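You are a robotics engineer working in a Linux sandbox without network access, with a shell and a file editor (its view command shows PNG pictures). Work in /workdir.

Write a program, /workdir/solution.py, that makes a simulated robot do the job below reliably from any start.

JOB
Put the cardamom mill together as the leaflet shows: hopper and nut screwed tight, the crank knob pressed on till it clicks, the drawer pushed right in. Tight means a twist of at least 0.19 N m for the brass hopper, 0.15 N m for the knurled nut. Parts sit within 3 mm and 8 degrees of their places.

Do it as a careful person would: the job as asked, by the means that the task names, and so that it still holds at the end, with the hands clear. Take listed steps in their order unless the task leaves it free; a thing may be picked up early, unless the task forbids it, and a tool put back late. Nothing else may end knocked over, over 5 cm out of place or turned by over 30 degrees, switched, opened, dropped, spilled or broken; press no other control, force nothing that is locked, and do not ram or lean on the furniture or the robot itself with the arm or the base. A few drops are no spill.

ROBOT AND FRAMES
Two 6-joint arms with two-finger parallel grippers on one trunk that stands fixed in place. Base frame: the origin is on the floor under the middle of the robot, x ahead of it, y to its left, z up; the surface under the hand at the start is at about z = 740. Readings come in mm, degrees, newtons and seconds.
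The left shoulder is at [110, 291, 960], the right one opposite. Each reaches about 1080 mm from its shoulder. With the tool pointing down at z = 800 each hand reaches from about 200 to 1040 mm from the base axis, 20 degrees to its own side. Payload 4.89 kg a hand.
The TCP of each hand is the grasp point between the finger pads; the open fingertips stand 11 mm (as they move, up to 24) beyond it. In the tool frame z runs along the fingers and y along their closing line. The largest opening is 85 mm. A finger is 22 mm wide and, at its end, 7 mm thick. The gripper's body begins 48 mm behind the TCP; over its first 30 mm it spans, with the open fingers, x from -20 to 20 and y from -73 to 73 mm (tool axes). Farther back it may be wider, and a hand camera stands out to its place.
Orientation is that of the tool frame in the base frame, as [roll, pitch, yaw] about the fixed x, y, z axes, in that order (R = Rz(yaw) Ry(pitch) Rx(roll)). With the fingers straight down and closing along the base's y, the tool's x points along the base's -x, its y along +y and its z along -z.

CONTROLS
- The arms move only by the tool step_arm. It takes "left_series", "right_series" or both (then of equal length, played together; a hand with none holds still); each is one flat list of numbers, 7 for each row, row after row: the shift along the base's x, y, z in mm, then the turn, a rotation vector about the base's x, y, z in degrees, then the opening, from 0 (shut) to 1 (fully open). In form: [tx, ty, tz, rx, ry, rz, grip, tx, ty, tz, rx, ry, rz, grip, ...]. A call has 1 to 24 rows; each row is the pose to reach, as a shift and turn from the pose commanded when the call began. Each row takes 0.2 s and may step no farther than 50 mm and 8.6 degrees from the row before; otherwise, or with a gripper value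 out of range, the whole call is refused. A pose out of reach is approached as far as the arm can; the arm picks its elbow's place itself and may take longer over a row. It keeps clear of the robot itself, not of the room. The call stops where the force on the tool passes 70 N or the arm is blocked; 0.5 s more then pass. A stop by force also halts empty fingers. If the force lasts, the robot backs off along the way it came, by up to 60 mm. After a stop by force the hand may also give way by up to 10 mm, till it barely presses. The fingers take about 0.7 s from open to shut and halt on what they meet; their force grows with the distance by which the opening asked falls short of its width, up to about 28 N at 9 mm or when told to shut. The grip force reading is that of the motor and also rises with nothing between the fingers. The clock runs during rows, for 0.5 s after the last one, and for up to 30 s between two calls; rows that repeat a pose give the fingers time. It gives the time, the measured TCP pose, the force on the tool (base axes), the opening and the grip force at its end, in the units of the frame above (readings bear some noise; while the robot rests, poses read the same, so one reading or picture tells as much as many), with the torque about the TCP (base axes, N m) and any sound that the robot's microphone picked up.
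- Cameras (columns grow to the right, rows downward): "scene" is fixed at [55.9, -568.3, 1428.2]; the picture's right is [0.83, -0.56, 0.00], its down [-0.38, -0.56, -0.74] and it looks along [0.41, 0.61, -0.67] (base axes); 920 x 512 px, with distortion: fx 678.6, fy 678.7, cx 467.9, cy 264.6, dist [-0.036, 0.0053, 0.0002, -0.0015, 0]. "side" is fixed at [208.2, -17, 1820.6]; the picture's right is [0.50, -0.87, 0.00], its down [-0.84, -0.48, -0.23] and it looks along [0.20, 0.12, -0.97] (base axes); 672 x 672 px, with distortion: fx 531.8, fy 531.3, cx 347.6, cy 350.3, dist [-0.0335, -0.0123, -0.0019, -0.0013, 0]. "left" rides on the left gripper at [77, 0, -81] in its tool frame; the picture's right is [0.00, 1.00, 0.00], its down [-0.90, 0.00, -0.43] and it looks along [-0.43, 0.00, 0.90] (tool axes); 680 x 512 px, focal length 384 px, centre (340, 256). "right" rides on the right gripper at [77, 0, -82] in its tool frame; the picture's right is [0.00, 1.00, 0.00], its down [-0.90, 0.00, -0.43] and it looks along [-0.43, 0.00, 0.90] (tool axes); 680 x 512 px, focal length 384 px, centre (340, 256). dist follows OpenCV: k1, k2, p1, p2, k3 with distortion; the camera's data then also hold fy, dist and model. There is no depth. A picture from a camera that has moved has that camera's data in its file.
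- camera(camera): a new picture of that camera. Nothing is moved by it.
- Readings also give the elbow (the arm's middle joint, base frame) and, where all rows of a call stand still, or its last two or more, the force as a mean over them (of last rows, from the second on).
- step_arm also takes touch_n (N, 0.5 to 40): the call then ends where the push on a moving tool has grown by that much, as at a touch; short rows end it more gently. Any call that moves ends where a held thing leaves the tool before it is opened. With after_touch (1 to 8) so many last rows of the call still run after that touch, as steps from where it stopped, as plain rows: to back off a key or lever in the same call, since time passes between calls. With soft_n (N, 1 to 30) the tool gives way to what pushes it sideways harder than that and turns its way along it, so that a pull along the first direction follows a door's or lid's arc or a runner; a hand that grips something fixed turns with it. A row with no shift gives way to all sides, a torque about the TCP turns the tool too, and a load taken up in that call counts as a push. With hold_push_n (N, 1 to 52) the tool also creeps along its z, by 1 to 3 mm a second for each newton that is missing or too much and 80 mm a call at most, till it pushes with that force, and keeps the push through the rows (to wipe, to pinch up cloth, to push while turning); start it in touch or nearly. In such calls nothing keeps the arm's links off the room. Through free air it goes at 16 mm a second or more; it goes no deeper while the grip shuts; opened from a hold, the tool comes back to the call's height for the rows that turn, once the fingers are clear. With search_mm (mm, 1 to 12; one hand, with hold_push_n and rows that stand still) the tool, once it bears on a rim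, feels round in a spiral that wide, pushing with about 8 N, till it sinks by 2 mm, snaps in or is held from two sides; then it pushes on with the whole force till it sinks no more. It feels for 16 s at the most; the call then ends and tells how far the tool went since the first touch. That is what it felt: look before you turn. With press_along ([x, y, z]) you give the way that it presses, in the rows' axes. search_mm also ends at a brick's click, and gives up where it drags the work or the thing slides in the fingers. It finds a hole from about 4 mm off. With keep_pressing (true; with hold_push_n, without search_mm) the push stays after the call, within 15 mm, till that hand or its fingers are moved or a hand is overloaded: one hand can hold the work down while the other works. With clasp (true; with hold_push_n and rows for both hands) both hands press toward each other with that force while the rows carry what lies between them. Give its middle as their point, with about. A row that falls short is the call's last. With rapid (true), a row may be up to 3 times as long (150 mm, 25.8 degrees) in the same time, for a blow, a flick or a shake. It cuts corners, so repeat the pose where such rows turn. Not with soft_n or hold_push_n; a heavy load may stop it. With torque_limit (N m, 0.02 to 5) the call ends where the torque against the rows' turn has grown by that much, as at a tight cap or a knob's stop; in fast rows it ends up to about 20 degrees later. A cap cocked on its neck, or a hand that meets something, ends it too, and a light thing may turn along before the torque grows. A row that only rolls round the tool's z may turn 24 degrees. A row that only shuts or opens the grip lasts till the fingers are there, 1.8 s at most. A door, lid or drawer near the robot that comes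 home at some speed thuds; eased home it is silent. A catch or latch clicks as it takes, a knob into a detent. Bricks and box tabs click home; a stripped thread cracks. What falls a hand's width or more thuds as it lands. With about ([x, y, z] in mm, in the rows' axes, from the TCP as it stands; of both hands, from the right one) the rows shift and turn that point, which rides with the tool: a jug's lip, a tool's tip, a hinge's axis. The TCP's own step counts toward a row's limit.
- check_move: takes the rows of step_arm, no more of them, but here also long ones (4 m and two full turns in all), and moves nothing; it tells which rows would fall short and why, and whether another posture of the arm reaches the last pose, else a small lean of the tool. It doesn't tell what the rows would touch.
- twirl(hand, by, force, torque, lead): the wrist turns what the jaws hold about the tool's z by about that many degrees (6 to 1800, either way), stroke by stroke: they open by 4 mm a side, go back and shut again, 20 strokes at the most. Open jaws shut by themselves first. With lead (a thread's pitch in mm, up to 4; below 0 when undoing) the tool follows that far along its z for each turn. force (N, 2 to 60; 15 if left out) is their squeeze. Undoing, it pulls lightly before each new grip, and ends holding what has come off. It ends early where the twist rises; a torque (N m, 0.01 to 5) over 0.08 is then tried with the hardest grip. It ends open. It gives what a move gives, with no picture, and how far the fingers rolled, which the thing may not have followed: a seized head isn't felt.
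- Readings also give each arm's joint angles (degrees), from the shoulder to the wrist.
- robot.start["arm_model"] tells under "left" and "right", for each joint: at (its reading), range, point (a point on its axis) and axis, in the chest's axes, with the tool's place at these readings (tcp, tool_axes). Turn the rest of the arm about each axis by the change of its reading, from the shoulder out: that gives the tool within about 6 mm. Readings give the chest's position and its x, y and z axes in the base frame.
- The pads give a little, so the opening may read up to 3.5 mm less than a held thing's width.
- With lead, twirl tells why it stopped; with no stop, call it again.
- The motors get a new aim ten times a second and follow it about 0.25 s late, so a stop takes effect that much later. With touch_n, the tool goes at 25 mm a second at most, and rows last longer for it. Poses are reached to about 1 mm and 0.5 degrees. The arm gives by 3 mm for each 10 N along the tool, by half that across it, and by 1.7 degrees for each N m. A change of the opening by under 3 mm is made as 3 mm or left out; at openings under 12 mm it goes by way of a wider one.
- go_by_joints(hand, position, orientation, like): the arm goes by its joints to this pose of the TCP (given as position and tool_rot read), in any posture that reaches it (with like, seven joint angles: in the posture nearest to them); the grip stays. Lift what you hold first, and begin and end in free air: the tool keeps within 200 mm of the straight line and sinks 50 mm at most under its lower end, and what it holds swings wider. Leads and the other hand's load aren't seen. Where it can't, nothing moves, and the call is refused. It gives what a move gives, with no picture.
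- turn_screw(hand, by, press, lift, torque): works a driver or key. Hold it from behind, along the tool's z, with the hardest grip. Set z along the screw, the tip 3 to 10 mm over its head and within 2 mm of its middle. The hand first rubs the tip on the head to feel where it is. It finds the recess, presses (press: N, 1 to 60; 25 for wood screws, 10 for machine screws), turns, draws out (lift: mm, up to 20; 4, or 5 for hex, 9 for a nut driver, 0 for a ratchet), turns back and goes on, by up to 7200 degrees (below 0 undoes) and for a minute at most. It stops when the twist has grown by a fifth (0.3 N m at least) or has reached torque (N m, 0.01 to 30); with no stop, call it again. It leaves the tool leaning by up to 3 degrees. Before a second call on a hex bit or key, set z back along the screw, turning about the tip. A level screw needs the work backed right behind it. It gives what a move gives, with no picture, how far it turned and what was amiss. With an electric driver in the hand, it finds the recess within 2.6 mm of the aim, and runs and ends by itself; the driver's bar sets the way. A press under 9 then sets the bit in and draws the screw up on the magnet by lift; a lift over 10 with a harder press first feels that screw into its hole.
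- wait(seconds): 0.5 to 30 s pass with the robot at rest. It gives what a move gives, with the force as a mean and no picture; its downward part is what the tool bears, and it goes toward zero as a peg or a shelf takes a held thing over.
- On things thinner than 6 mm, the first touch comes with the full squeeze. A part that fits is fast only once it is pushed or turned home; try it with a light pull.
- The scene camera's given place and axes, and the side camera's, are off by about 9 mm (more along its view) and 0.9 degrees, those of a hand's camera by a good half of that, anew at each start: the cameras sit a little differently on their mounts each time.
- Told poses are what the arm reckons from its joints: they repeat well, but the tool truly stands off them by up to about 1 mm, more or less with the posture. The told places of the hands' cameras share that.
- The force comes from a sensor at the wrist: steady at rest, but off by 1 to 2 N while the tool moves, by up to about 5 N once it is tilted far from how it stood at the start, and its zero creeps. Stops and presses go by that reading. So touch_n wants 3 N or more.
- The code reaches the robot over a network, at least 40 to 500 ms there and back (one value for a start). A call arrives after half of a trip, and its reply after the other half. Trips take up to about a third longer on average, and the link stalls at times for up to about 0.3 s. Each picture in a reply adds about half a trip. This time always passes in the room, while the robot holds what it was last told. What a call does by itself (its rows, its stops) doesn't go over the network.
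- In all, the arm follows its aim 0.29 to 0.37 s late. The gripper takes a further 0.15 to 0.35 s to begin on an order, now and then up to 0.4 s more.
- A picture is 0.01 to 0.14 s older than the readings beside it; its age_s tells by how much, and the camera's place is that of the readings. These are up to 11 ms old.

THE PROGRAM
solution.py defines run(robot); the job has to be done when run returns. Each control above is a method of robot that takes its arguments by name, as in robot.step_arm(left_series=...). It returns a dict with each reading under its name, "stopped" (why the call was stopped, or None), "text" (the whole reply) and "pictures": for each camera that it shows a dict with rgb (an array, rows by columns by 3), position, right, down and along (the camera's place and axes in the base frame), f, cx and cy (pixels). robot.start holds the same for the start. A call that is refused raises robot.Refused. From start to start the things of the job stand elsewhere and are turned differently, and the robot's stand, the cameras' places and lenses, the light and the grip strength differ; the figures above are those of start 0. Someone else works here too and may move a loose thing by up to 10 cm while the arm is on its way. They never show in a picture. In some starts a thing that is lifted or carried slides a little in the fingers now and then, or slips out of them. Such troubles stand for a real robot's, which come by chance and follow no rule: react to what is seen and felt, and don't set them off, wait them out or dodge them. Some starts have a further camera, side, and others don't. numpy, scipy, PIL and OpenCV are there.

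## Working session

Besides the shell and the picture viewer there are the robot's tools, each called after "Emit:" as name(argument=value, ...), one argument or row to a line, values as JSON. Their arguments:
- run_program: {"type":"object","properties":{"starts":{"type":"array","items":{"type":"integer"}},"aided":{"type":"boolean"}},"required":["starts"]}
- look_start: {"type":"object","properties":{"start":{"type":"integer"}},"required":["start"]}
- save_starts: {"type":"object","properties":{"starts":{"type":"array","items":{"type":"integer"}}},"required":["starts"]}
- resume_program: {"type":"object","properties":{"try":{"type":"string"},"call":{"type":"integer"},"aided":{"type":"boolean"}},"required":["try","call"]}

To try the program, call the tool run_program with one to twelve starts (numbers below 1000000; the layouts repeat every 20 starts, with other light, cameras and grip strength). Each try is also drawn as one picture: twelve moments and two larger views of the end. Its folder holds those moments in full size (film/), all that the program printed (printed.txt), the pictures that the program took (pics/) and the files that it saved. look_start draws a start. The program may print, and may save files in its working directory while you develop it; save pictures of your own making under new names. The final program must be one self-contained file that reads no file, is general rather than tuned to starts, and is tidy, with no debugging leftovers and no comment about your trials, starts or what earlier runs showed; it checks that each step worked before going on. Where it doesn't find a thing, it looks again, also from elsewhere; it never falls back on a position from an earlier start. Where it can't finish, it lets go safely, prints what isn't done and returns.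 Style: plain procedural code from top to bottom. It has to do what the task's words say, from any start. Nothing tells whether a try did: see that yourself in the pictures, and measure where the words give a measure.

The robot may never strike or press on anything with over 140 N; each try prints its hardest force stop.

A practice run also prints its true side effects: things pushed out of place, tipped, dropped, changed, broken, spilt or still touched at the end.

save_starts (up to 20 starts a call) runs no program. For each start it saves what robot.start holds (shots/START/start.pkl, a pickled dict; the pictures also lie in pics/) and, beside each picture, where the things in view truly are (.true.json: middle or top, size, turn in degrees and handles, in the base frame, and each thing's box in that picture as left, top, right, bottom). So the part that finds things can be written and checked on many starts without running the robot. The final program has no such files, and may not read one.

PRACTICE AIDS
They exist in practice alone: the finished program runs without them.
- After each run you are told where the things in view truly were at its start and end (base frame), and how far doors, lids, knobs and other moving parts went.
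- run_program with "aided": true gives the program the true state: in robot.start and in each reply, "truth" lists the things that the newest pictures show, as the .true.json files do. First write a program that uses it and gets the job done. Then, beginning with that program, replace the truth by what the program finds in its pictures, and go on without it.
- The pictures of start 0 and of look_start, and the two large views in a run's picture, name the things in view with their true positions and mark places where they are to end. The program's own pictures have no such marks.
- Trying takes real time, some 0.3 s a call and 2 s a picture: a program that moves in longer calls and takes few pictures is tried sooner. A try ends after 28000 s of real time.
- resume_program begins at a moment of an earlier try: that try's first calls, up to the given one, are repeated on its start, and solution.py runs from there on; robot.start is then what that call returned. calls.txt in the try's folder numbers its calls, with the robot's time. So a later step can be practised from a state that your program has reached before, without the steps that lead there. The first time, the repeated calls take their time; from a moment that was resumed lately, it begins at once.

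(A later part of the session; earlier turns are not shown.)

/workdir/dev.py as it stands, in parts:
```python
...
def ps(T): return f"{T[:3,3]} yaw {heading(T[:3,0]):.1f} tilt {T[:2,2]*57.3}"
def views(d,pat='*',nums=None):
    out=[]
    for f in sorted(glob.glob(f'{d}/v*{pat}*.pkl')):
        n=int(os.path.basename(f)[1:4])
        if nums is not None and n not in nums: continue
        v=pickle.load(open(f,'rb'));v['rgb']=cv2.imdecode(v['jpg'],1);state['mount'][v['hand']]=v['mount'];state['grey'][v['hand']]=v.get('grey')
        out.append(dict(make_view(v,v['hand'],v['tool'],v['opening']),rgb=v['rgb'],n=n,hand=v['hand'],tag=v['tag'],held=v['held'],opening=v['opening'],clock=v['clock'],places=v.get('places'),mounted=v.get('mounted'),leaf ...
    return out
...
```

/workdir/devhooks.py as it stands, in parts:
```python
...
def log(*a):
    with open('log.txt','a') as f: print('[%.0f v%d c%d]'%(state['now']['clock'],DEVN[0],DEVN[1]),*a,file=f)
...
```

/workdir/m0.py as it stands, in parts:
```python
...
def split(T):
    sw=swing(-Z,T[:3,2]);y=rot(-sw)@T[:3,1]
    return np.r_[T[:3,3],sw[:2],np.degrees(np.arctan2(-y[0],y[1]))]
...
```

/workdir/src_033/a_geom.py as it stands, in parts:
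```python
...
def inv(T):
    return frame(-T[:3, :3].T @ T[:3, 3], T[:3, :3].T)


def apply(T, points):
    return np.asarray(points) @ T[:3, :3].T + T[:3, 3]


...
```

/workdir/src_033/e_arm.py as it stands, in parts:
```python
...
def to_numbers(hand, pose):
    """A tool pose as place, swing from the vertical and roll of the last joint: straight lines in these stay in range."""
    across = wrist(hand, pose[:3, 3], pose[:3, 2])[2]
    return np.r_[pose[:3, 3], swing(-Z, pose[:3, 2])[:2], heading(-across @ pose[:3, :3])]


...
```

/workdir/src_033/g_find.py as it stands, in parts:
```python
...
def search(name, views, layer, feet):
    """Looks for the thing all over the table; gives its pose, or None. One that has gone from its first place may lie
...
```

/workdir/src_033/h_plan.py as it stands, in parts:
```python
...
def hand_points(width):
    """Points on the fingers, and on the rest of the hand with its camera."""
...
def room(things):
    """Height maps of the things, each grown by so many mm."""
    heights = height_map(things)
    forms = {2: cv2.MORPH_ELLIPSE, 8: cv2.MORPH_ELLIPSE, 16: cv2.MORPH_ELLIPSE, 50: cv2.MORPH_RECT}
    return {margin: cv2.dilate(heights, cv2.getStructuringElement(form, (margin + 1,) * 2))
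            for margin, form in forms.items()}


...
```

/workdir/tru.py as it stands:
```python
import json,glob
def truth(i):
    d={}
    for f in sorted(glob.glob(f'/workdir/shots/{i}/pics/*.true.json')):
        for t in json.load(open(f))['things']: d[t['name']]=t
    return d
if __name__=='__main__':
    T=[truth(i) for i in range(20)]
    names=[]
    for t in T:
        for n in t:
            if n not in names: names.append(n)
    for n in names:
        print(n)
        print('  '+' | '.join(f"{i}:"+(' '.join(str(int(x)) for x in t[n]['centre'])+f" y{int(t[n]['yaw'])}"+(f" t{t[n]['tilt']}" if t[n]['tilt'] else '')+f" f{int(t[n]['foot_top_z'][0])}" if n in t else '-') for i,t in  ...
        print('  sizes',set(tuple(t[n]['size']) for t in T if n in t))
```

View /tmp/o.png

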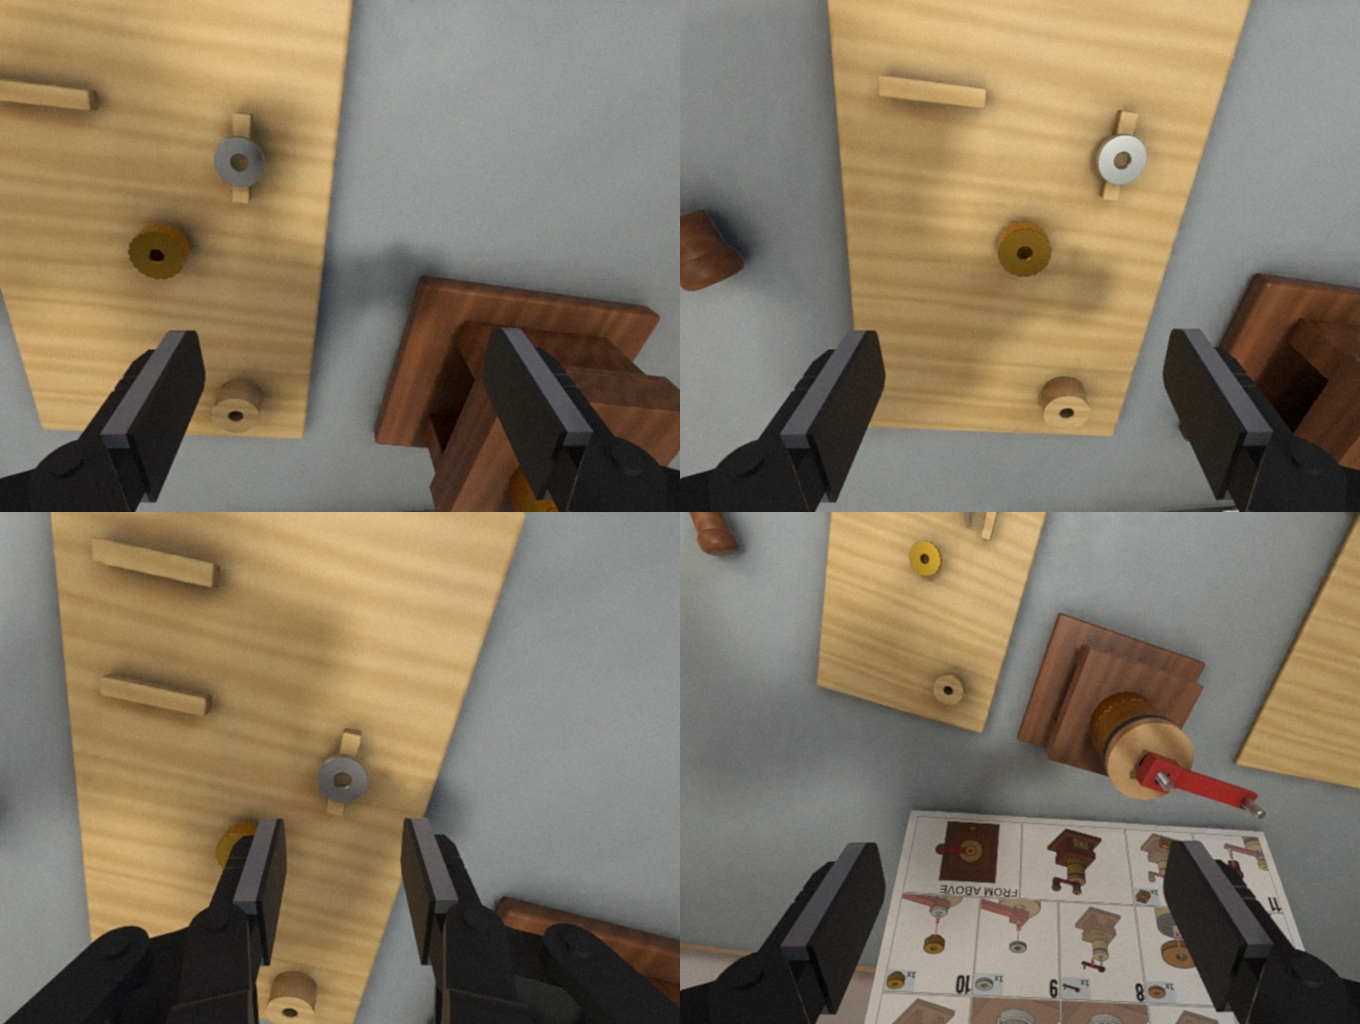

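```bash
cd /workdir && grep -n "draining\|search nut\|search crank\|close crank\|gripped\|touched" runs/033_start150/log.txt | head -20 | cut -c1-200; grep -h "route washer\|gripped washer" runs/03[23]_start*/log.txt runs/02[89]_start*/log.txt | cut -c1-170
```

```text
4:[56 v12 c17] flips draining board [0.49 0.31]
5:[56 v12 c17] search draining board [ 417.61 -177.28  738.37] yaw -92.7 tilt [-0.06 -0.11] 0.49 before 0.18 [0.24 0.15 0.12 0.1  0.08] [ 0.18 -0.3   0.13]
22:[56 v12 c17] search crank [ 526.61 -286.14  739.32] yaw 15.0 tilt [-0.65  1.54] 0.59 before 0.18 [0.34 0.33 0.32] [ 0.99  0.   -1.03]
26:[56 v12 c17] search nut [ 426.89 -172.67  749.85] yaw 5.6 tilt [-1.14 -0.64] 0.64 before 0.18 [0.29 0.29 0.16] [ 0.25 -1.03 -0.07]
42:[128 v17 c28] gripped shaft 10.0 off [ 0.3   0.55 -0.18] F [-0.4  0.2  0.4]
57:[168 v23 c42] gripped cone burr 20.4 off [-0.51  0.63 -0.22] F [-0.1 -0.1  0.3]
72:[223 v29 c60] gripped ring burr 38.5 off [ 0.44  0.43 -0.21] F [-0.7  1.2  0.4]
87:[272 v35 c76] gripped hopper 55.1 off [-0.54 -0.06  0.8 ] F [-0.8 -0.3 -0.1]
105:[378 v41 c93] gripped bearing ring 57.0 off [-0.21  0.31 -0.25] F [-1.  -0.1  0.5]
120:[420 v47 c108] gripped lid 57.0 off [-0.9   0.33 -0.06] F [-1.  0.  1.]
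132:[456 v52 c119] close crank [ 526.65 -286.11  740.08] yaw 14.9 tilt [0.03 0.21] 0.56 unlike 0.6
134:[464 v53 c121] close crank [ 526.59 -286.    739.74] yaw 14.9 tilt [0.14 0.25] 0.69 unlike 0.7
135:[469 v53 c123] gripped crank 20.0 off [-0.03  0.22 -2.21] F [-2.6 -0.2  7.5]
152:[507 v59 c137] gripped washer 4.1 off [-0.05  0.35  0.17] F [0.2 0.5 1. ]
155:[564 v71 c156] still draining board 0.16 0.1
161:[564 v71 c156] flips draining board [0.53 0.36]
162:[564 v71 c156] search draining board [ 415.07 -153.7   737.82] yaw -96.1 tilt [-0.22  0.15] 0.53 before 0.18 [0.27 0.16 0.13 0.1  0.09] [ 0.18 -0.29  0.17]
164:[564 v71 c156] search nut [ 425.1  -156.36  749.78] yaw -0.9 tilt [-2.15  2.21] 0.62 before 0.18 [0.26 0.25 0.15 0.1  0.08] [ 0.22 -1.    0.06]
175:[624 v83 c172] still draining board 0.57 0.3
187:[683 v95 c189] still draining board 0.52 0.1
[562 v72 c149] route washer right True pick [365.37 -82.1  781.68  -1.81   1.31 -22.25] place [503.5  161.21 934.95   0.    -0.    -4.42] 0.25
[572 v73 c153] gripped washer 21.6 off [ 0.15 -0.26  0.21] F [-0.5 -0.6  0.7]
[484 v58 c134] route washer right True pick [ 365.24 -132.04  782.68   -2.69    1.2   -19.9 ] place [483.76  44.27 934.77   0.    -0.     2.86] 0.25
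[494 v59 c138] gripped washer 22.0 off [-0.42 -0.08 -0.24] F [-0.4  0.4  0.4]
[787 v76 c264] route washer right True pick [ 414.91 -231.52  781.85   -3.39    0.42   -2.72] place [532.37 -38.29 935.03   0.    -0.    10.62] 0.25
[797 v77 c268] gripped washer 21.8 off [0.1  0.1  0.51] F [-0.8 -0.1 -0.2]
[1409 v144 c390] route washer left True pick [365.38 -83.9  781.34   3.32   0.07  32.91] place [519.51 104.62 935.21   0.    -0.     8.06] 0.25
[1420 v145 c394] gripped washer 20.3 off [-0.49 -0.29 -0.23] F [-0.2 -1.2 -0.7]
[489 v58 c132] route washer right True pick [ 564.01 -182.31  781.22   -1.96   -1.8     0.19] place [725.06   7.9  934.83   0.    -0.     5.62] 0.25
[499 v59 c136] gripped washer 21.6 off [ 0.06  0.34 -0.34] F [ 0.5 -0.2  0.5]
[567 v61 c144] route washer right True pick [ 414.94 -181.79  781.39   -3.15   -0.49   -8.57] place [512.51   3.4  934.74   0.    -0.     5.79] 0.25
[578 v62 c148] gripped washer 21.5 off [-0.57 -0.04  0.11] F [-0.3  0.9  1.5]
[497 v58 c130] route washer right True pick [ 415.57 -282.78  781.94    2.09    3.02   -3.75] place [ 538.58 -110.92  934.97    0.     -0.      4.23] 0.25
[508 v59 c134] gripped washer 22.1 off [ 0.11  0.1  -0.68] F [-0.3 -0.1  0.4]
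[550 v61 c143] route washer right True pick [ 364.97 -231.97  782.21   -2.59   -0.36   -3.71] place [449.02 -58.82 935.44   0.    -0.     5.34] 0.25
[560 v62 c147] gripped washer 21.6 off [-0.23  0.03 -0.5 ] F [ 0.7 -0.1  0. ]
[536 v61 c154] route washer right True pick [ 400.31 -139.11  782.44   -2.77    0.61  -20.53] place [535.03  24.45 935.05   0.    -0.    -5.21] 0.25
[546 v62 c158] gripped washer 22.0 off [ 0.51 -0.02  0.88] F [0.  0.6 0.1]
[653 v76 c166] route washer right True pick [ 565.85 -182.21  781.66   -2.03    1.19  -12.58] place [641.09  -5.54 934.8    0.    -0.     4.42] 0.25
[664 v77 c170] gripped washer 21.9 off [-0.59  0.4  -0.06] F [0.7 0.4 0.3]
[568 v58 c174] route washer right True pick [ 365.63 -181.83  781.38   -2.15   -0.48   -6.49] place [492.16  -3.12 935.47   0.    -0.    11.83] 0.25
[578 v59 c178] gripped washer 21.3 off [-0.16  0.31  0.62] F [0.2 0.1 0.5]
[647 v73 c153] route washer right True pick [ 465.49 -181.64  781.56   -3.09   -0.75  -16.97] place [604.77 -52.15 935.45   0.    -0.     2.93] 0.25
[658 v74 c157] gripped washer 22.1 off [-0.24  0.36 -0.53] F [-0.7  0.5  0.1]
[453 v58 c132] route washer right True pick [ 464.4  -182.09  781.53   -2.81    0.78   -0.76] place [569.36   7.88 934.82   0.    -0.    14.83] 0.25
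[462 v59 c136] gripped washer 21.2 off [-0.11  0.47 -0.26] F [0.2 0.5 1. ]
[584 v61 c144] route washer right True pick [365.98 -82.49 782.03  -1.2    2.48 -19.7 ] place [523.98  82.73 935.07   0.    -0.     2.5 ] 0.25
[595 v62 c148] gripped washer 20.3 off [-0.07  0.32 -0.54] F [0.3 0.3 0.4]
[571 v58 c136] route washer right True pick [ 464.92 -182.17  781.66   -2.31   -0.58  -15.97] place [599.05  -4.15 934.95   0.    -0.     2.8 ] 0.25
[583 v59 c140] gripped washer 22.1 off [-0.6   0.17 -0.01] F [-0.7 -0.4  0.5]
[497 v58 c133] route washer right True pick [ 380.82 -131.47  782.51   -3.8     1.45  -16.51] place [514.68  32.29 934.8    0.    -0.    14.67] 0.25
[507 v59 c137] gripped washer 4.1 off [-0.05  0.35  0.17] F [0.2 0.5 1. ]
[485 v58 c141] route washer right True pick [ 365.88 -232.95  782.84   -0.18    2.33   -4.9 ] place [475.23 -40.64 935.11   0.    -0.     3.87] 0.25
[495 v59 c145] gripped washer 22.0 off [-0.09 -0.41  0.02] F [0.5 0.3 0.6]
[576 v73 c178] route washer right True pick [ 564.33 -181.61  779.64   -3.29   -1.1    -9.46] place [641.11  -5.6  932.98   0.    -0.    -8.39] 0.0
[585 v74 c182] gripped washer 22.0 off [-0.49  0.01  0.  ] F [-0.3 -0.1  0.7]
[500 v58 c134] route washer right True pick [ 364.46 -182.07  780.28   -4.      0.13   -7.03] place [493.02  -4.93 932.96   0.    -0.   -12.12] 0.0
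[511 v59 c138] gripped washer 21.6 off [0.03 0.14 0.07] F [-0.9 -0.3  1.3]
[512 v61 c145] route washer right True pick [366.28 -82.78 780.32  -1.19   3.26 -25.23] place [525.36  81.87 933.03   0.    -0.    -3.89] 0.0
[521 v62 c149] gripped washer 22.1 off [-0.09 -0.39 -0.59] F [-0.1  0.7  0.3]
[512 v72 c150] route washer right True pick [ 464.74 -131.61  780.35   -3.44    0.14   -8.83] place [617.32  29.67 932.72   0.    -0.   -10.92] 0.0
[521 v73 c154] gripped washer 21.2 off [-0.51 -0.13 -0.47] F [0.  1.  0.7]
[673 v67 c188] route washer right True pick [ 365.28 -231.94  780.3    -3.67    0.33   -2.42] place [449.61 -59.65 933.38   0.    -0.    10.31] 0.0
[685 v68 c192] gripped washer 20.3 off [ 0.05 -0.08  0.27] F [-0.2  0.7 -0.1]
[502 v58 c145] route washer right True pick [ 693.08 -181.81  779.09    2.38    1.66  -18.3 ] place [758.71 -29.99 932.35   0.    -0.    -7.75] 0.0
[511 v59 c149] gripped washer 22.0 off [-0.04  0.27 -0.43] F [-0.5  0.2  0.8]
[541 v72 c147] route washer right True pick [ 365.79 -132.59  782.11   -1.56    2.31  -20.86] place [483.41  43.33 934.91   0.    -0.     3.83] 0.25
[551 v73 c151] gripped washer 21.6 off [-0.93 -0.09  0.32] F [0.  0.1 0.4]
[738 v103 c208] route washer right True pick [ 465.07 -181.73  781.55   -2.73    1.62  -15.8 ] place [603.52 -50.19 934.9    0.    -0.    -3.55] 0.25
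[748 v104 c212] gripped washer 22.0 off [-0.03 -0.06 -0.12] F [ 0.3 -0.8  0.8]
[507 v58 c150] route washer right True pick [ 464.55 -181.22  781.66   -3.89   -1.27  -13.11] place [570.45   9.16 934.89   0.    -0.     6.33] 0.25
[517 v59 c154] gripped washer 22.1 off [-0.49  0.04  0.31] F [-0.5  0.1  0.4]
[573 v58 c135] route washer right True pick [ 464.39 -182.01  782.78   -2.51    0.69  -15.5 ] place [598.23  -4.09 934.75   0.    -0.   -18.06] 0.25
[585 v59 c139] gripped washer 22.0 off [-0.14  0.28  0.07] F [-0.9 -0.7 -0.2]
[624 v73 c154] route washer right True pick [ 381.62 -131.62  781.89   -2.26    1.04  -19.44] place [513.96  33.13 934.93   0.    -0.     8.02] 0.25
[636 v74 c158] gripped washer 21.6 off [ 0.17 -0.62 -0.18] F [ 0.2 -0.1  0.3]
[555 v58 c152] route washer right True pick [ 365.01 -231.38  782.03   -3.67    1.07  -13.57] place [476.23 -41.09 934.86   0.    -0.     0.22] 0.25
[565 v59 c156] gripped washer 22.0 off [-0.37  0.37  0.13] F [-0.5 -0.8  0.2]
[705 v79 c217] route washer right True pick [418.95 -94.41 781.9   -2.1    2.12 -11.84] place [503.69  84.44 934.55   0.    -0.     5.44] 0.25
[715 v80 c221] gripped washer 20.4 off [ 0.35 -0.24  0.54] F [-0.5  0.1  0.8]
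[490 v58 c132] route washer right True pick [ 355.15 -241.42  782.16   -1.24    2.01   -7.41] place [486.86 -52.28 934.95   0.    -0.     1.88] 0.25
[501 v59 c136] gripped washer 21.8 off [0.11 0.29 0.23] F [-1.2  0.8  0.5]
```

```bash
cd /workdir && cat > t26.py <<'E'
import glob,re,numpy as np,collections
D=collections.defaultdict(list)
for f in glob.glob('runs/03[23]_start*/log.txt')+glob.glob('runs/029_start*/log.txt'):
    L=open(f).read().split('\n')
    for i,l in enumerate(L):
        m=re.search(r'gripped ([a-z ]+) ([\d.]+) off',l)
        if m:
            for k in range(i-1,i-6,-1):
                c=re.search(r'close '+m[1]+r' \[(.*?)\] yaw (\S+) tilt \[(.*?)\]',L[k])
                if c:
                    D[m[1]].append((np.hypot(*map(float,c[3].split())),float(c[1].split()[2])));break
for n,v in D.items():
    print(n,'tilt',np.round(sorted(x[0] for x in v),1).tolist())
    print('     z',np.round(sorted(x[1] for x in v),1).tolist())
E
python3 t26.py
```

```text
shaft tilt [0.0, 0.0, 0.0, 0.1, 0.1, 0.1, 0.1, 0.1, 0.1, 0.1, 0.1, 0.1, 0.1, 0.1, 0.1, 0.1, 0.1, 0.1, 0.1, 0.1, 0.1, 0.1, 0.2, 0.2, 0.2, 0.2, 57.3, 57.3, 57.3, 57.3, 57.3]
     z [744.6, 744.9, 745.1, 745.2, 745.4, 748.8, 749.0, 749.2, 749.3, 749.5, 749.5, 749.7, 749.7, 749.7, 749.9, 749.9, 750.0, 750.0, 750.0, 750.1, 750.1, 750.1, 750.1, 750.1, 750.3, 750.3, 750.4, 750.4, 750.4, 750.5, 751.4]
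cone burr tilt [0.0, 0.1, 0.1, 0.2, 0.2, 0.2, 0.2, 0.2, 0.2, 0.2, 0.2, 0.3, 0.3, 0.3, 0.3, 0.4, 0.4, 0.4, 0.4, 0.4, 0.5, 0.5, 0.5, 0.6, 0.8, 26.9, 27.0, 56.3, 56.4, 56.4, 56.7, 56.8, 56.8, 56.8, 56.8, 56.8, 56.8, 56.8, 56.8, 56.8, 56.8, 56.8, 56.8, 56.8, 56.8, 56.8, 56.8, 56.8, 56.8, 56.8, 56.8, 56.8, 56.8, 56.8, 56.8, 56.8, 56.8, 56.8, 56.8, 56.8, 56.8, 56.8, 56.8, 56.8, 56.8, 56.8, 56.8]
     z [738.8, 739.0, 739.4, 739.4, 739.4, 739.5, 739.6, 739.6, 739.7, 739.9, 739.9, 740.0, 740.0, 740.1, 740.2, 740.2, 745.2, 745.9, 749.1, 749.2, 749.3, 749.6, 749.6, 749.8, 749.8, 749.8, 749.9, 752.3, 752.4, 752.4, 752.4, 752.4, 752.5, 752.5, 752.5, 752.5, 752.6, 752.6, 752.6, 752.6, 752.6, 752.6, 752.6, 752.7, 752.7, 752.7, 752.8, 752.8, 752.8, 752.8, 752.8, 752.8, 752.8, 752.8, 752.9, 752.9, 752.9, 752.9, 752.9, 752.9, 753.0, 753.0, 753.0, 753.0, 753.3, 753.6, 753.8]
ring burr tilt [0.1, 0.1, 0.1, 0.2, 0.2, 0.2, 0.3, 0.3, 0.3, 0.3, 0.3, 0.4, 0.4, 0.5, 0.5, 0.5, 0.6, 0.6, 0.6, 0.6, 0.7, 0.9, 3.5, 15.9, 21.2, 21.4, 22.1]
     z [739.0, 739.3, 739.3, 739.4, 739.5, 739.6, 739.6, 739.7, 739.7, 739.7, 739.8, 740.2, 744.2, 747.3, 747.4, 747.6, 749.2, 749.2, 749.5, 749.5, 749.6, 749.7, 749.7, 749.7, 749.7, 749.9, 825.3]
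hopper tilt [0.0, 0.0, 0.1, 0.1, 0.1, 0.2, 0.2, 0.2, 0.2, 0.2, 0.2, 0.2, 0.2, 0.2, 0.2, 0.2, 0.3, 0.3, 0.3, 0.3, 0.3, 0.4, 10.5, 10.5, 10.6, 15.4, 19.2]
     z [739.2, 739.3, 739.5, 739.5, 739.5, 739.6, 739.6, 744.7, 745.2, 745.2, 747.1, 749.2, 749.3, 749.3, 749.3, 749.4, 749.4, 749.5, 749.5, 749.6, 749.6, 749.6, 749.7, 749.7, 749.8, 750.0, 750.3]
bearing ring tilt [0.1, 0.1, 0.2, 0.2, 0.2, 0.2, 0.3, 0.3, 0.4, 0.4, 0.4, 0.5, 0.5, 0.5, 0.5, 0.6, 0.6, 0.7, 0.7, 0.8, 0.8, 0.8, 0.8, 0.9, 1.0]
     z [748.7, 749.1, 749.1, 749.2, 749.3, 749.3, 749.3, 749.4, 749.4, 749.4, 749.4, 749.5, 749.6, 749.6, 749.6, 749.6, 749.6, 749.7, 749.7, 749.7, 749.8, 749.8, 749.9, 750.1, 750.2]
lid tilt [0.1, 0.2, 0.2, 0.2, 0.2, 0.2, 0.3, 0.3, 0.3, 0.4, 0.4, 0.4, 0.5, 0.5, 0.5, 0.5, 0.6, 0.6, 0.7, 11.6, 12.4, 16.6, 16.9, 17.4, 17.6]
     z [739.3, 739.3, 739.5, 739.6, 739.6, 739.7, 739.8, 739.9, 739.9, 740.0, 740.1, 740.1, 745.6, 745.7, 747.8, 748.1, 748.3, 748.9, 749.3, 749.4, 749.7, 749.9, 749.9, 749.9, 750.1]
crank tilt [0.2, 0.2, 0.3, 0.3, 0.3, 0.3, 0.4, 0.4, 0.4, 0.5, 0.5, 0.5, 0.6, 0.6, 0.7, 0.7, 1.2, 7.0, 7.1, 7.6, 8.1, 8.3, 8.4, 8.8, 9.4, 9.5, 13.0]
     z [739.4, 739.6, 739.7, 739.7, 739.9, 740.1, 740.2, 740.3, 740.3, 740.4, 740.5, 741.2, 743.3, 749.6, 749.7, 749.8, 749.9, 749.9, 750.1, 750.1, 750.2, 750.5, 751.1, 751.9, 752.1, 752.1, 758.5]
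washer tilt [0.6, 1.0, 1.2, 1.3, 1.3, 1.6, 1.8, 2.0, 2.2, 2.2, 2.3, 2.4, 2.4, 2.4, 2.6, 2.8, 2.8, 2.9, 2.9, 3.2, 3.5, 3.6, 3.6, 3.7, 4.4]
     z [756.9, 757.0, 757.1, 757.2, 757.2, 757.2, 757.3, 757.3, 757.3, 757.4, 757.4, 757.5, 757.5, 757.6, 757.7, 757.8, 757.9, 758.0, 758.0, 758.0, 758.0, 758.1, 758.2, 758.2, 758.4]
nut tilt [0.2, 0.3, 0.4, 0.6, 0.6, 0.6, 0.6, 0.7, 0.8, 0.8, 0.9, 0.9, 0.9, 1.0, 1.2, 1.2, 1.3, 1.6, 1.6, 1.8, 1.9, 2.0, 2.0, 2.2, 5.6, 57.3]
     z [749.2, 749.2, 749.5, 749.6, 749.6, 749.6, 749.7, 749.7, 749.7, 749.8, 749.8, 749.8, 749.9, 750.0, 750.0, 750.0, 750.0, 750.0, 750.1, 750.1, 750.1, 750.1, 750.3, 750.3, 762.0, 764.7]
knob tilt [0.7, 0.8, 0.9, 0.9, 0.9, 1.0, 1.1, 1.1, 1.1, 1.1, 1.2, 52.5, 53.5, 56.7, 56.7, 56.8, 56.8, 56.8, 56.8, 56.8, 56.8, 56.9, 56.9, 56.9, 56.9, 57.0, 57.0, 57.0]
     z [749.8, 749.9, 750.2, 750.4, 750.4, 750.6, 750.7, 750.8, 750.8, 751.0, 751.0, 751.1, 751.1, 751.2, 751.2, 751.2, 751.2, 751.3, 751.4, 751.4, 751.7, 760.6, 760.7, 760.7, 761.1, 761.3, 763.9, 764.5]
drawer tilt [0.1, 0.1, 0.2, 0.2, 0.2, 0.2, 0.2, 0.2, 0.2, 0.2, 0.3, 0.3, 0.3, 0.3, 0.3, 0.3, 0.4, 0.4, 0.4, 0.4, 0.5, 0.5, 0.5, 0.6, 0.9, 1.0, 9.3]
     z [747.0, 748.7, 748.7, 748.8, 749.2, 749.2, 749.2, 749.2, 749.3, 749.3, 749.4, 749.4, 749.4, 749.5, 749.5, 749.6, 749.6, 749.6, 749.7, 749.8, 749.8, 749.8, 749.9, 749.9, 750.0, 750.0, 784.4]
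```

```bash
cd /workdir && grep -n "" runs/033_start143/log.txt | sed -n '/== ring_burr pick\|== ring burr pick/,+22p' | head -60 | cut -c1-220; cat > t27.py <<'E'
from dev import *
V=views('runs/033_start143',nums=[30,31,32])
for v in V:
    P={k:p for k,p in v['places'].items() if k in('hopper',)}
    maps=room(P)
    f,b=hand_points(round(v['opening']))
    T=v['tool'];print(v['n'],v['opening'],ps(T),to_numbers(v['hand'],T))
    for nm,pts in(('f',f),('b',b)):
        w=apply(T,pts);h=inv(P['hopper']);q=apply(h,w)
        d=np.hypot(np.maximum(np.hypot(q[:,0],q[:,1])-29,0),np.maximum(q[:,2]-58,0))
        print(nm,d.min(),pts[d.argmin()],q[d.argmin()])
    print(ps(P['hopper']))
E
python3 t27.py
```

```text
74:[250 v29 c64] == ring burr pick cpu 56
75:[264 v31 c67] flips ring burr [0.66]
76:[264 v31 c67] close ring burr [714.15 187.31 749.19] yaw 91.3 tilt [-0.52  0.69] 0.69 unlike 1.4
77:[264 v31 c67] route ring burr left True pick [710.29 196.86 783.77 -28.65 -11.38 111.6 ] place [643.84   3.83 849.85 -29.06   7.45  90.31] 0.25
78:[270 v32 c69] close ring burr [714.17 187.32 749.19] yaw 91.3 tilt [-0.53  0.67] 0.23 unlike 1.9
79:[270 v32 c69] TROUBLE ring burr the ring burr isn't where it was
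80:[276 v32 c70] == survey cpu 59
81:[328 v44 c86] still draining board 0.59 0.6
82:[328 v44 c86] still bamboo board 0.53 0.5
83:[328 v44 c86] still cabinet 0.56 0.1
84:[328 v44 c86] still drawer 0.65 0.5
85:[328 v44 c86] still hopper 0.17 1.5
86:[328 v44 c86] still bearing ring 0.72 0.4
87:[328 v44 c86] still lid 0.68 0.5
88:[328 v44 c86] still crank 0.62 0.6
89:[328 v44 c86] still knob 0.72 0.1
90:[328 v44 c86] still nut 0.67 0.8
91:[328 v44 c86] still washer 0.69 0.7
92:[328 v44 c86] flips hopper [0.64 0.44]
93:[328 v44 c86] search hopper [724.21 283.07 749.77] yaw 51.8 tilt [-0.57 -0.28] 0.67 before 0.18 [0.28 0.28 0.27 0.27 0.19] [ 0.34 -1.02 -0.51]
94:[328 v44 c86] flips ring burr [0.62]
95:[328 v44 c86] search ring burr [715.33 188.03 750.04] yaw 91.7 tilt [-0.32 -0.  ] 0.65 before 0.18 [0.32 0.06 0.04 0.03 0.03] [0.03 0.05 0.17]
96:[328 v44 c86] == ring burr pick cpu 74
30 85.2 [642.1 245.1 824.4] yaw -68.7 tilt [ 10.75 -26.74] [642.1  245.1  824.4  -28.02 -11.26 105.71]
f 2.426090771816689 [-11.  -49.5  11. ] [  3.14 -27.94  60.43]
b 48.888834213709835 [-20. -73. -48.] [-33.78  -3.14 106.64]
[711.8  281.14 749.47] yaw -67.0 tilt [-0.5  -0.38]
31 85.2 [726.4 278.7 825.2] yaw -68.7 tilt [ 10.75 -26.74] [726.4  278.7  825.2  -28.02 -11.26 103.37]
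f 2.836993942895522 [-11.   42.5  11. ] [  2.67 -29.17  60.82]
b 49.267714282548965 [-20.    10.43 -48.  ] [-34.03   4.19 106.98]
[711.8  281.14 749.47] yaw -67.0 tilt [-0.5  -0.38]
32 55.2 [702.3 218.3 822.6] yaw -68.8 tilt [ 11.08 -27.17] [702.3  218.3  822.6  -28.52 -11.63 109.45]
f 19.11368374835068 [-11.   -31.     0.45] [45.58 -1.3  67.48]
b 46.33018944286425 [-20.   -52.14 -48.  ] [ 13.52  20.83 104.33]
[711.8  281.14 749.47] yaw -67.0 tilt [-0.5  -0.38]
```

```bash
cd /workdir && grep -n "" runs/033_start143/log.txt | sed -n '/== drawer pick/,$p' | head -70 | cut -c1-220; grep -h "flips drawer" runs/03[23]_start*/log.txt | cut -c1-100 | awk '{$1="";$2="";$3=""; print}' | head -60
```

```text
249:[1050 v101 c253] == drawer pick cpu 121
250:[1060 v103 c255] flips drawer [1.07 0.69 0.65 0.69]
251:[1060 v103 c255] close drawer [483.73 214.04 750.07] yaw 150.9 tilt [-0.16 -0.33] 0.64 unlike 1.2
252:[1060 v103 c255] route drawer left False pick [496.28 236.58 781.51   0.33  -0.16  67.44] place [520.5  199.28 781.28   0.    -0.   -49.6 ] 0.0
253:[1065 v104 c257] close drawer [483.79 214.03 749.8 ] yaw 151.0 tilt [-0.06 -0.17] 0.59 unlike 1.0
254:[1071 v104 c259] gripped drawer 56.1 off [ 0.   -0.14 -0.64] F [ 0.3 -0.2  0.5]
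255:[1087 v104 c265] == drawer pick cpu 124
256:[1103 v106 c269] flips drawer [1.08 0.81 1.16 0.67]
257:[1103 v106 c269] close drawer [507.84 221.22 784.5 ] yaw 30.2 tilt [0.3  0.38] 0.69 unlike 1.0
258:[1103 v106 c269] route drawer left False pick [489.59 252.65 778.47 -34.22 -20.37 -72.78] place [517.68 231.83 826.33 -43.3   25.    36.29] 0.0
259:[1119 v107 c273] close drawer [507.83 221.24 784.38] yaw 30.2 tilt [0.33 0.12] 0.67 unlike 1.1
260:[1124 v107 c275] gripped drawer 56.1 off [-0.47  0.24 -0.26] F [-1.   0.4  2.2]
261:[1140 v107 c281] == drawer pick cpu 127
262:[1153 v109 c284] flips drawer [0.21 0.24 0.35 0.22]
263:[1153 v109 c284] close drawer [506.67 204.2  808.65] yaw 149.5 tilt [29.08 49.36] 0.16 unlike 3.4
264:[1153 v109 c284] TROUBLE drawer the drawer isn't where it was
265:[1159 v109 c285] == survey cpu 128
266:[1212 v121 c301] still draining board 0.60 0.4
267:[1212 v121 c301] still bamboo board 0.50 0.7
268:[1212 v121 c301] still cabinet 0.55 0.6
269:[1212 v121 c301] flips drawer [1.07 0.71 0.69 0.87]
270:[1212 v121 c301] search drawer [471.41 151.77 750.54] yaw 149.1 tilt [ 0.18 -0.37] 0.66 before 0.18 [0.34 0.34 0.31 0.3  0.29] [ 0.22 -0.22 -0.51]
271:[1212 v121 c301] == drawer pick cpu 175
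272:[1255 v122 c304] flips drawer [1.25 0.72 0.82 1.03]
273:[1255 v122 c304] close drawer [471.65 151.76 749.51] yaw 149.2 tilt [ 0.39 -0.45] 0.69 unlike 0.8
274:[1255 v122 c304] route drawer right True pick [ 485.19  173.84  780.87    0.45    0.39 -164.47] place [696.47 -59.89 784.12   0.02   0.03 117.13] 0.0
275:[1260 v123 c306] close drawer [471.72 151.78 749.21] yaw 149.1 tilt [ 0.03 -0.46] 0.64 unlike 1.5
276:[1266 v123 c308] gripped drawer 56.1 off [-0.4  -0.19 -0.14] F [ 0.5  0.5 -0.1]
277:[1267 v123 c309] == drawer put cpu 176
278:[1279 v124 c311] held drawer | [-0.58  0.07 -0.34] [-0.46 -0.74 -0.19] 0.64 | [-0.58  0.09 -0.33] [-0.52 -0.75 -0.2 ] 0.64
279:[1279 v124 c311] cabinet out of sight
280:[1286 v124 c313] slide [ -0.57 -56.36  14.84] F [0.3 0.2 0.5]
281:[1287 v124 c314] == drawer push cpu 176
282:[1303 v124 c319] pushed [  0.31 -74.2   24.51] [ 2.8 -3.7 -0.3]
283:[1306 v124 c321] == drawer inspect cpu 176
284:[1314 v126 c324] cabinet [640.05  -4.94 738.93] yaw 46.1 tilt [ 0.03 -0.03] 0.72 moved [0.42 0.73 0.03]
285:[1314 v126 c324] inspect drawer [-0.56 -6.19 13.  ] yaw -0.1 tilt [0.03 0.92] far 0.5 score 0.57
286:[1314 v126 c324] == crank turn cpu 177
287:[1323 v128 c326] cabinet [640.56  -5.53 738.9 ] yaw 46.1 tilt [ 0.03 -0.03] 0.83 moved [-0.07 -0.78 -0.02]
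288:[1323 v128 c326] kept/swept | [ 71.49   0.45 183.37] 0.61 | [ 71.71  -0.   182.37] 0.60
289:[1323 v128 c326] crank [  1.39   0.21 160.17] yaw 0.1 tilt [0.24 0.34] heading 46.2 0.61
290:[1323 v128 c326] crank off by -0.0 [1.23 0.  ]
   flips drawer [1.12 0.73 0.73 0.86]
   flips drawer [1.21 0.66 0.65 0.94]
   flips drawer [0.76 1.05 0.82 0.7 ]
   flips drawer [1.17 0.72 0.77 0.84]
   flips drawer [0.7 1.05 0.93 0.65]
   flips drawer [1.17 0.85 0.79 0.75]
   flips drawer [1.19 0.73 0.68 0.92]
   flips drawer [0.97 0.67 0.63 0.75]
   flips drawer [0.88 0.56 0.55 0.51]
   flips drawer [1.13 0.72 0.74 0.9 ]
   flips drawer [1.31 0.73 0.83 1.06]
   flips drawer [0.68 1.02 0.75 0.7 ]
   flips drawer [1.12 0.76 0.7 0.75]
   flips drawer [1.28 0.74 0.76 0.94]
   flips drawer [1.19 0.8 1.16 0.71]
   flips drawer [0.63 0.38 0.44 0.64]
   flips drawer [0.63 0.39 0.42 0.63]
   flips drawer [0.7 0.44 0.44 0.55]
   flips drawer [0.99 0.61 0.55 0.7 ]
   flips drawer [0.91 0.62 0.6 0.6 ]
   flips drawer [1.04 0.68 0.64 0.83]
   flips drawer [1.07 0.69 0.65 0.69]
   flips drawer [1.08 0.81 1.16 0.67]
   flips drawer [0.21 0.24 0.35 0.22]
   flips drawer [1.07 0.71 0.69 0.87]
   flips drawer [1.25 0.72 0.82 1.03]
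   flips drawer [1.32 0.83 0.75 0.94]
   flips drawer [1.21 0.88 0.83 0.77]
   flips drawer [1.08 0.68 0.71 0.85]
   flips drawer [1.24 0.82 0.72 0.76]
   flips drawer [1.1 0.66 0.71 1.23]
   flips drawer [1.16 0.76 0.88 0.73]
   flips drawer [1.17 0.72 0.67 0.96]
   flips drawer [1.17 0.67 0.74 0.99]
   flips drawer [1.15 0.69 0.68 0.85]
   flips drawer [1.15 0.75 1.01 0.67]
   flips drawer [1.09 0.68 0.72 0.89]
   flips drawer [0.61 0.76 0.61 0.61]
   flips drawer [1.18 0.76 0.69 0.71]
```

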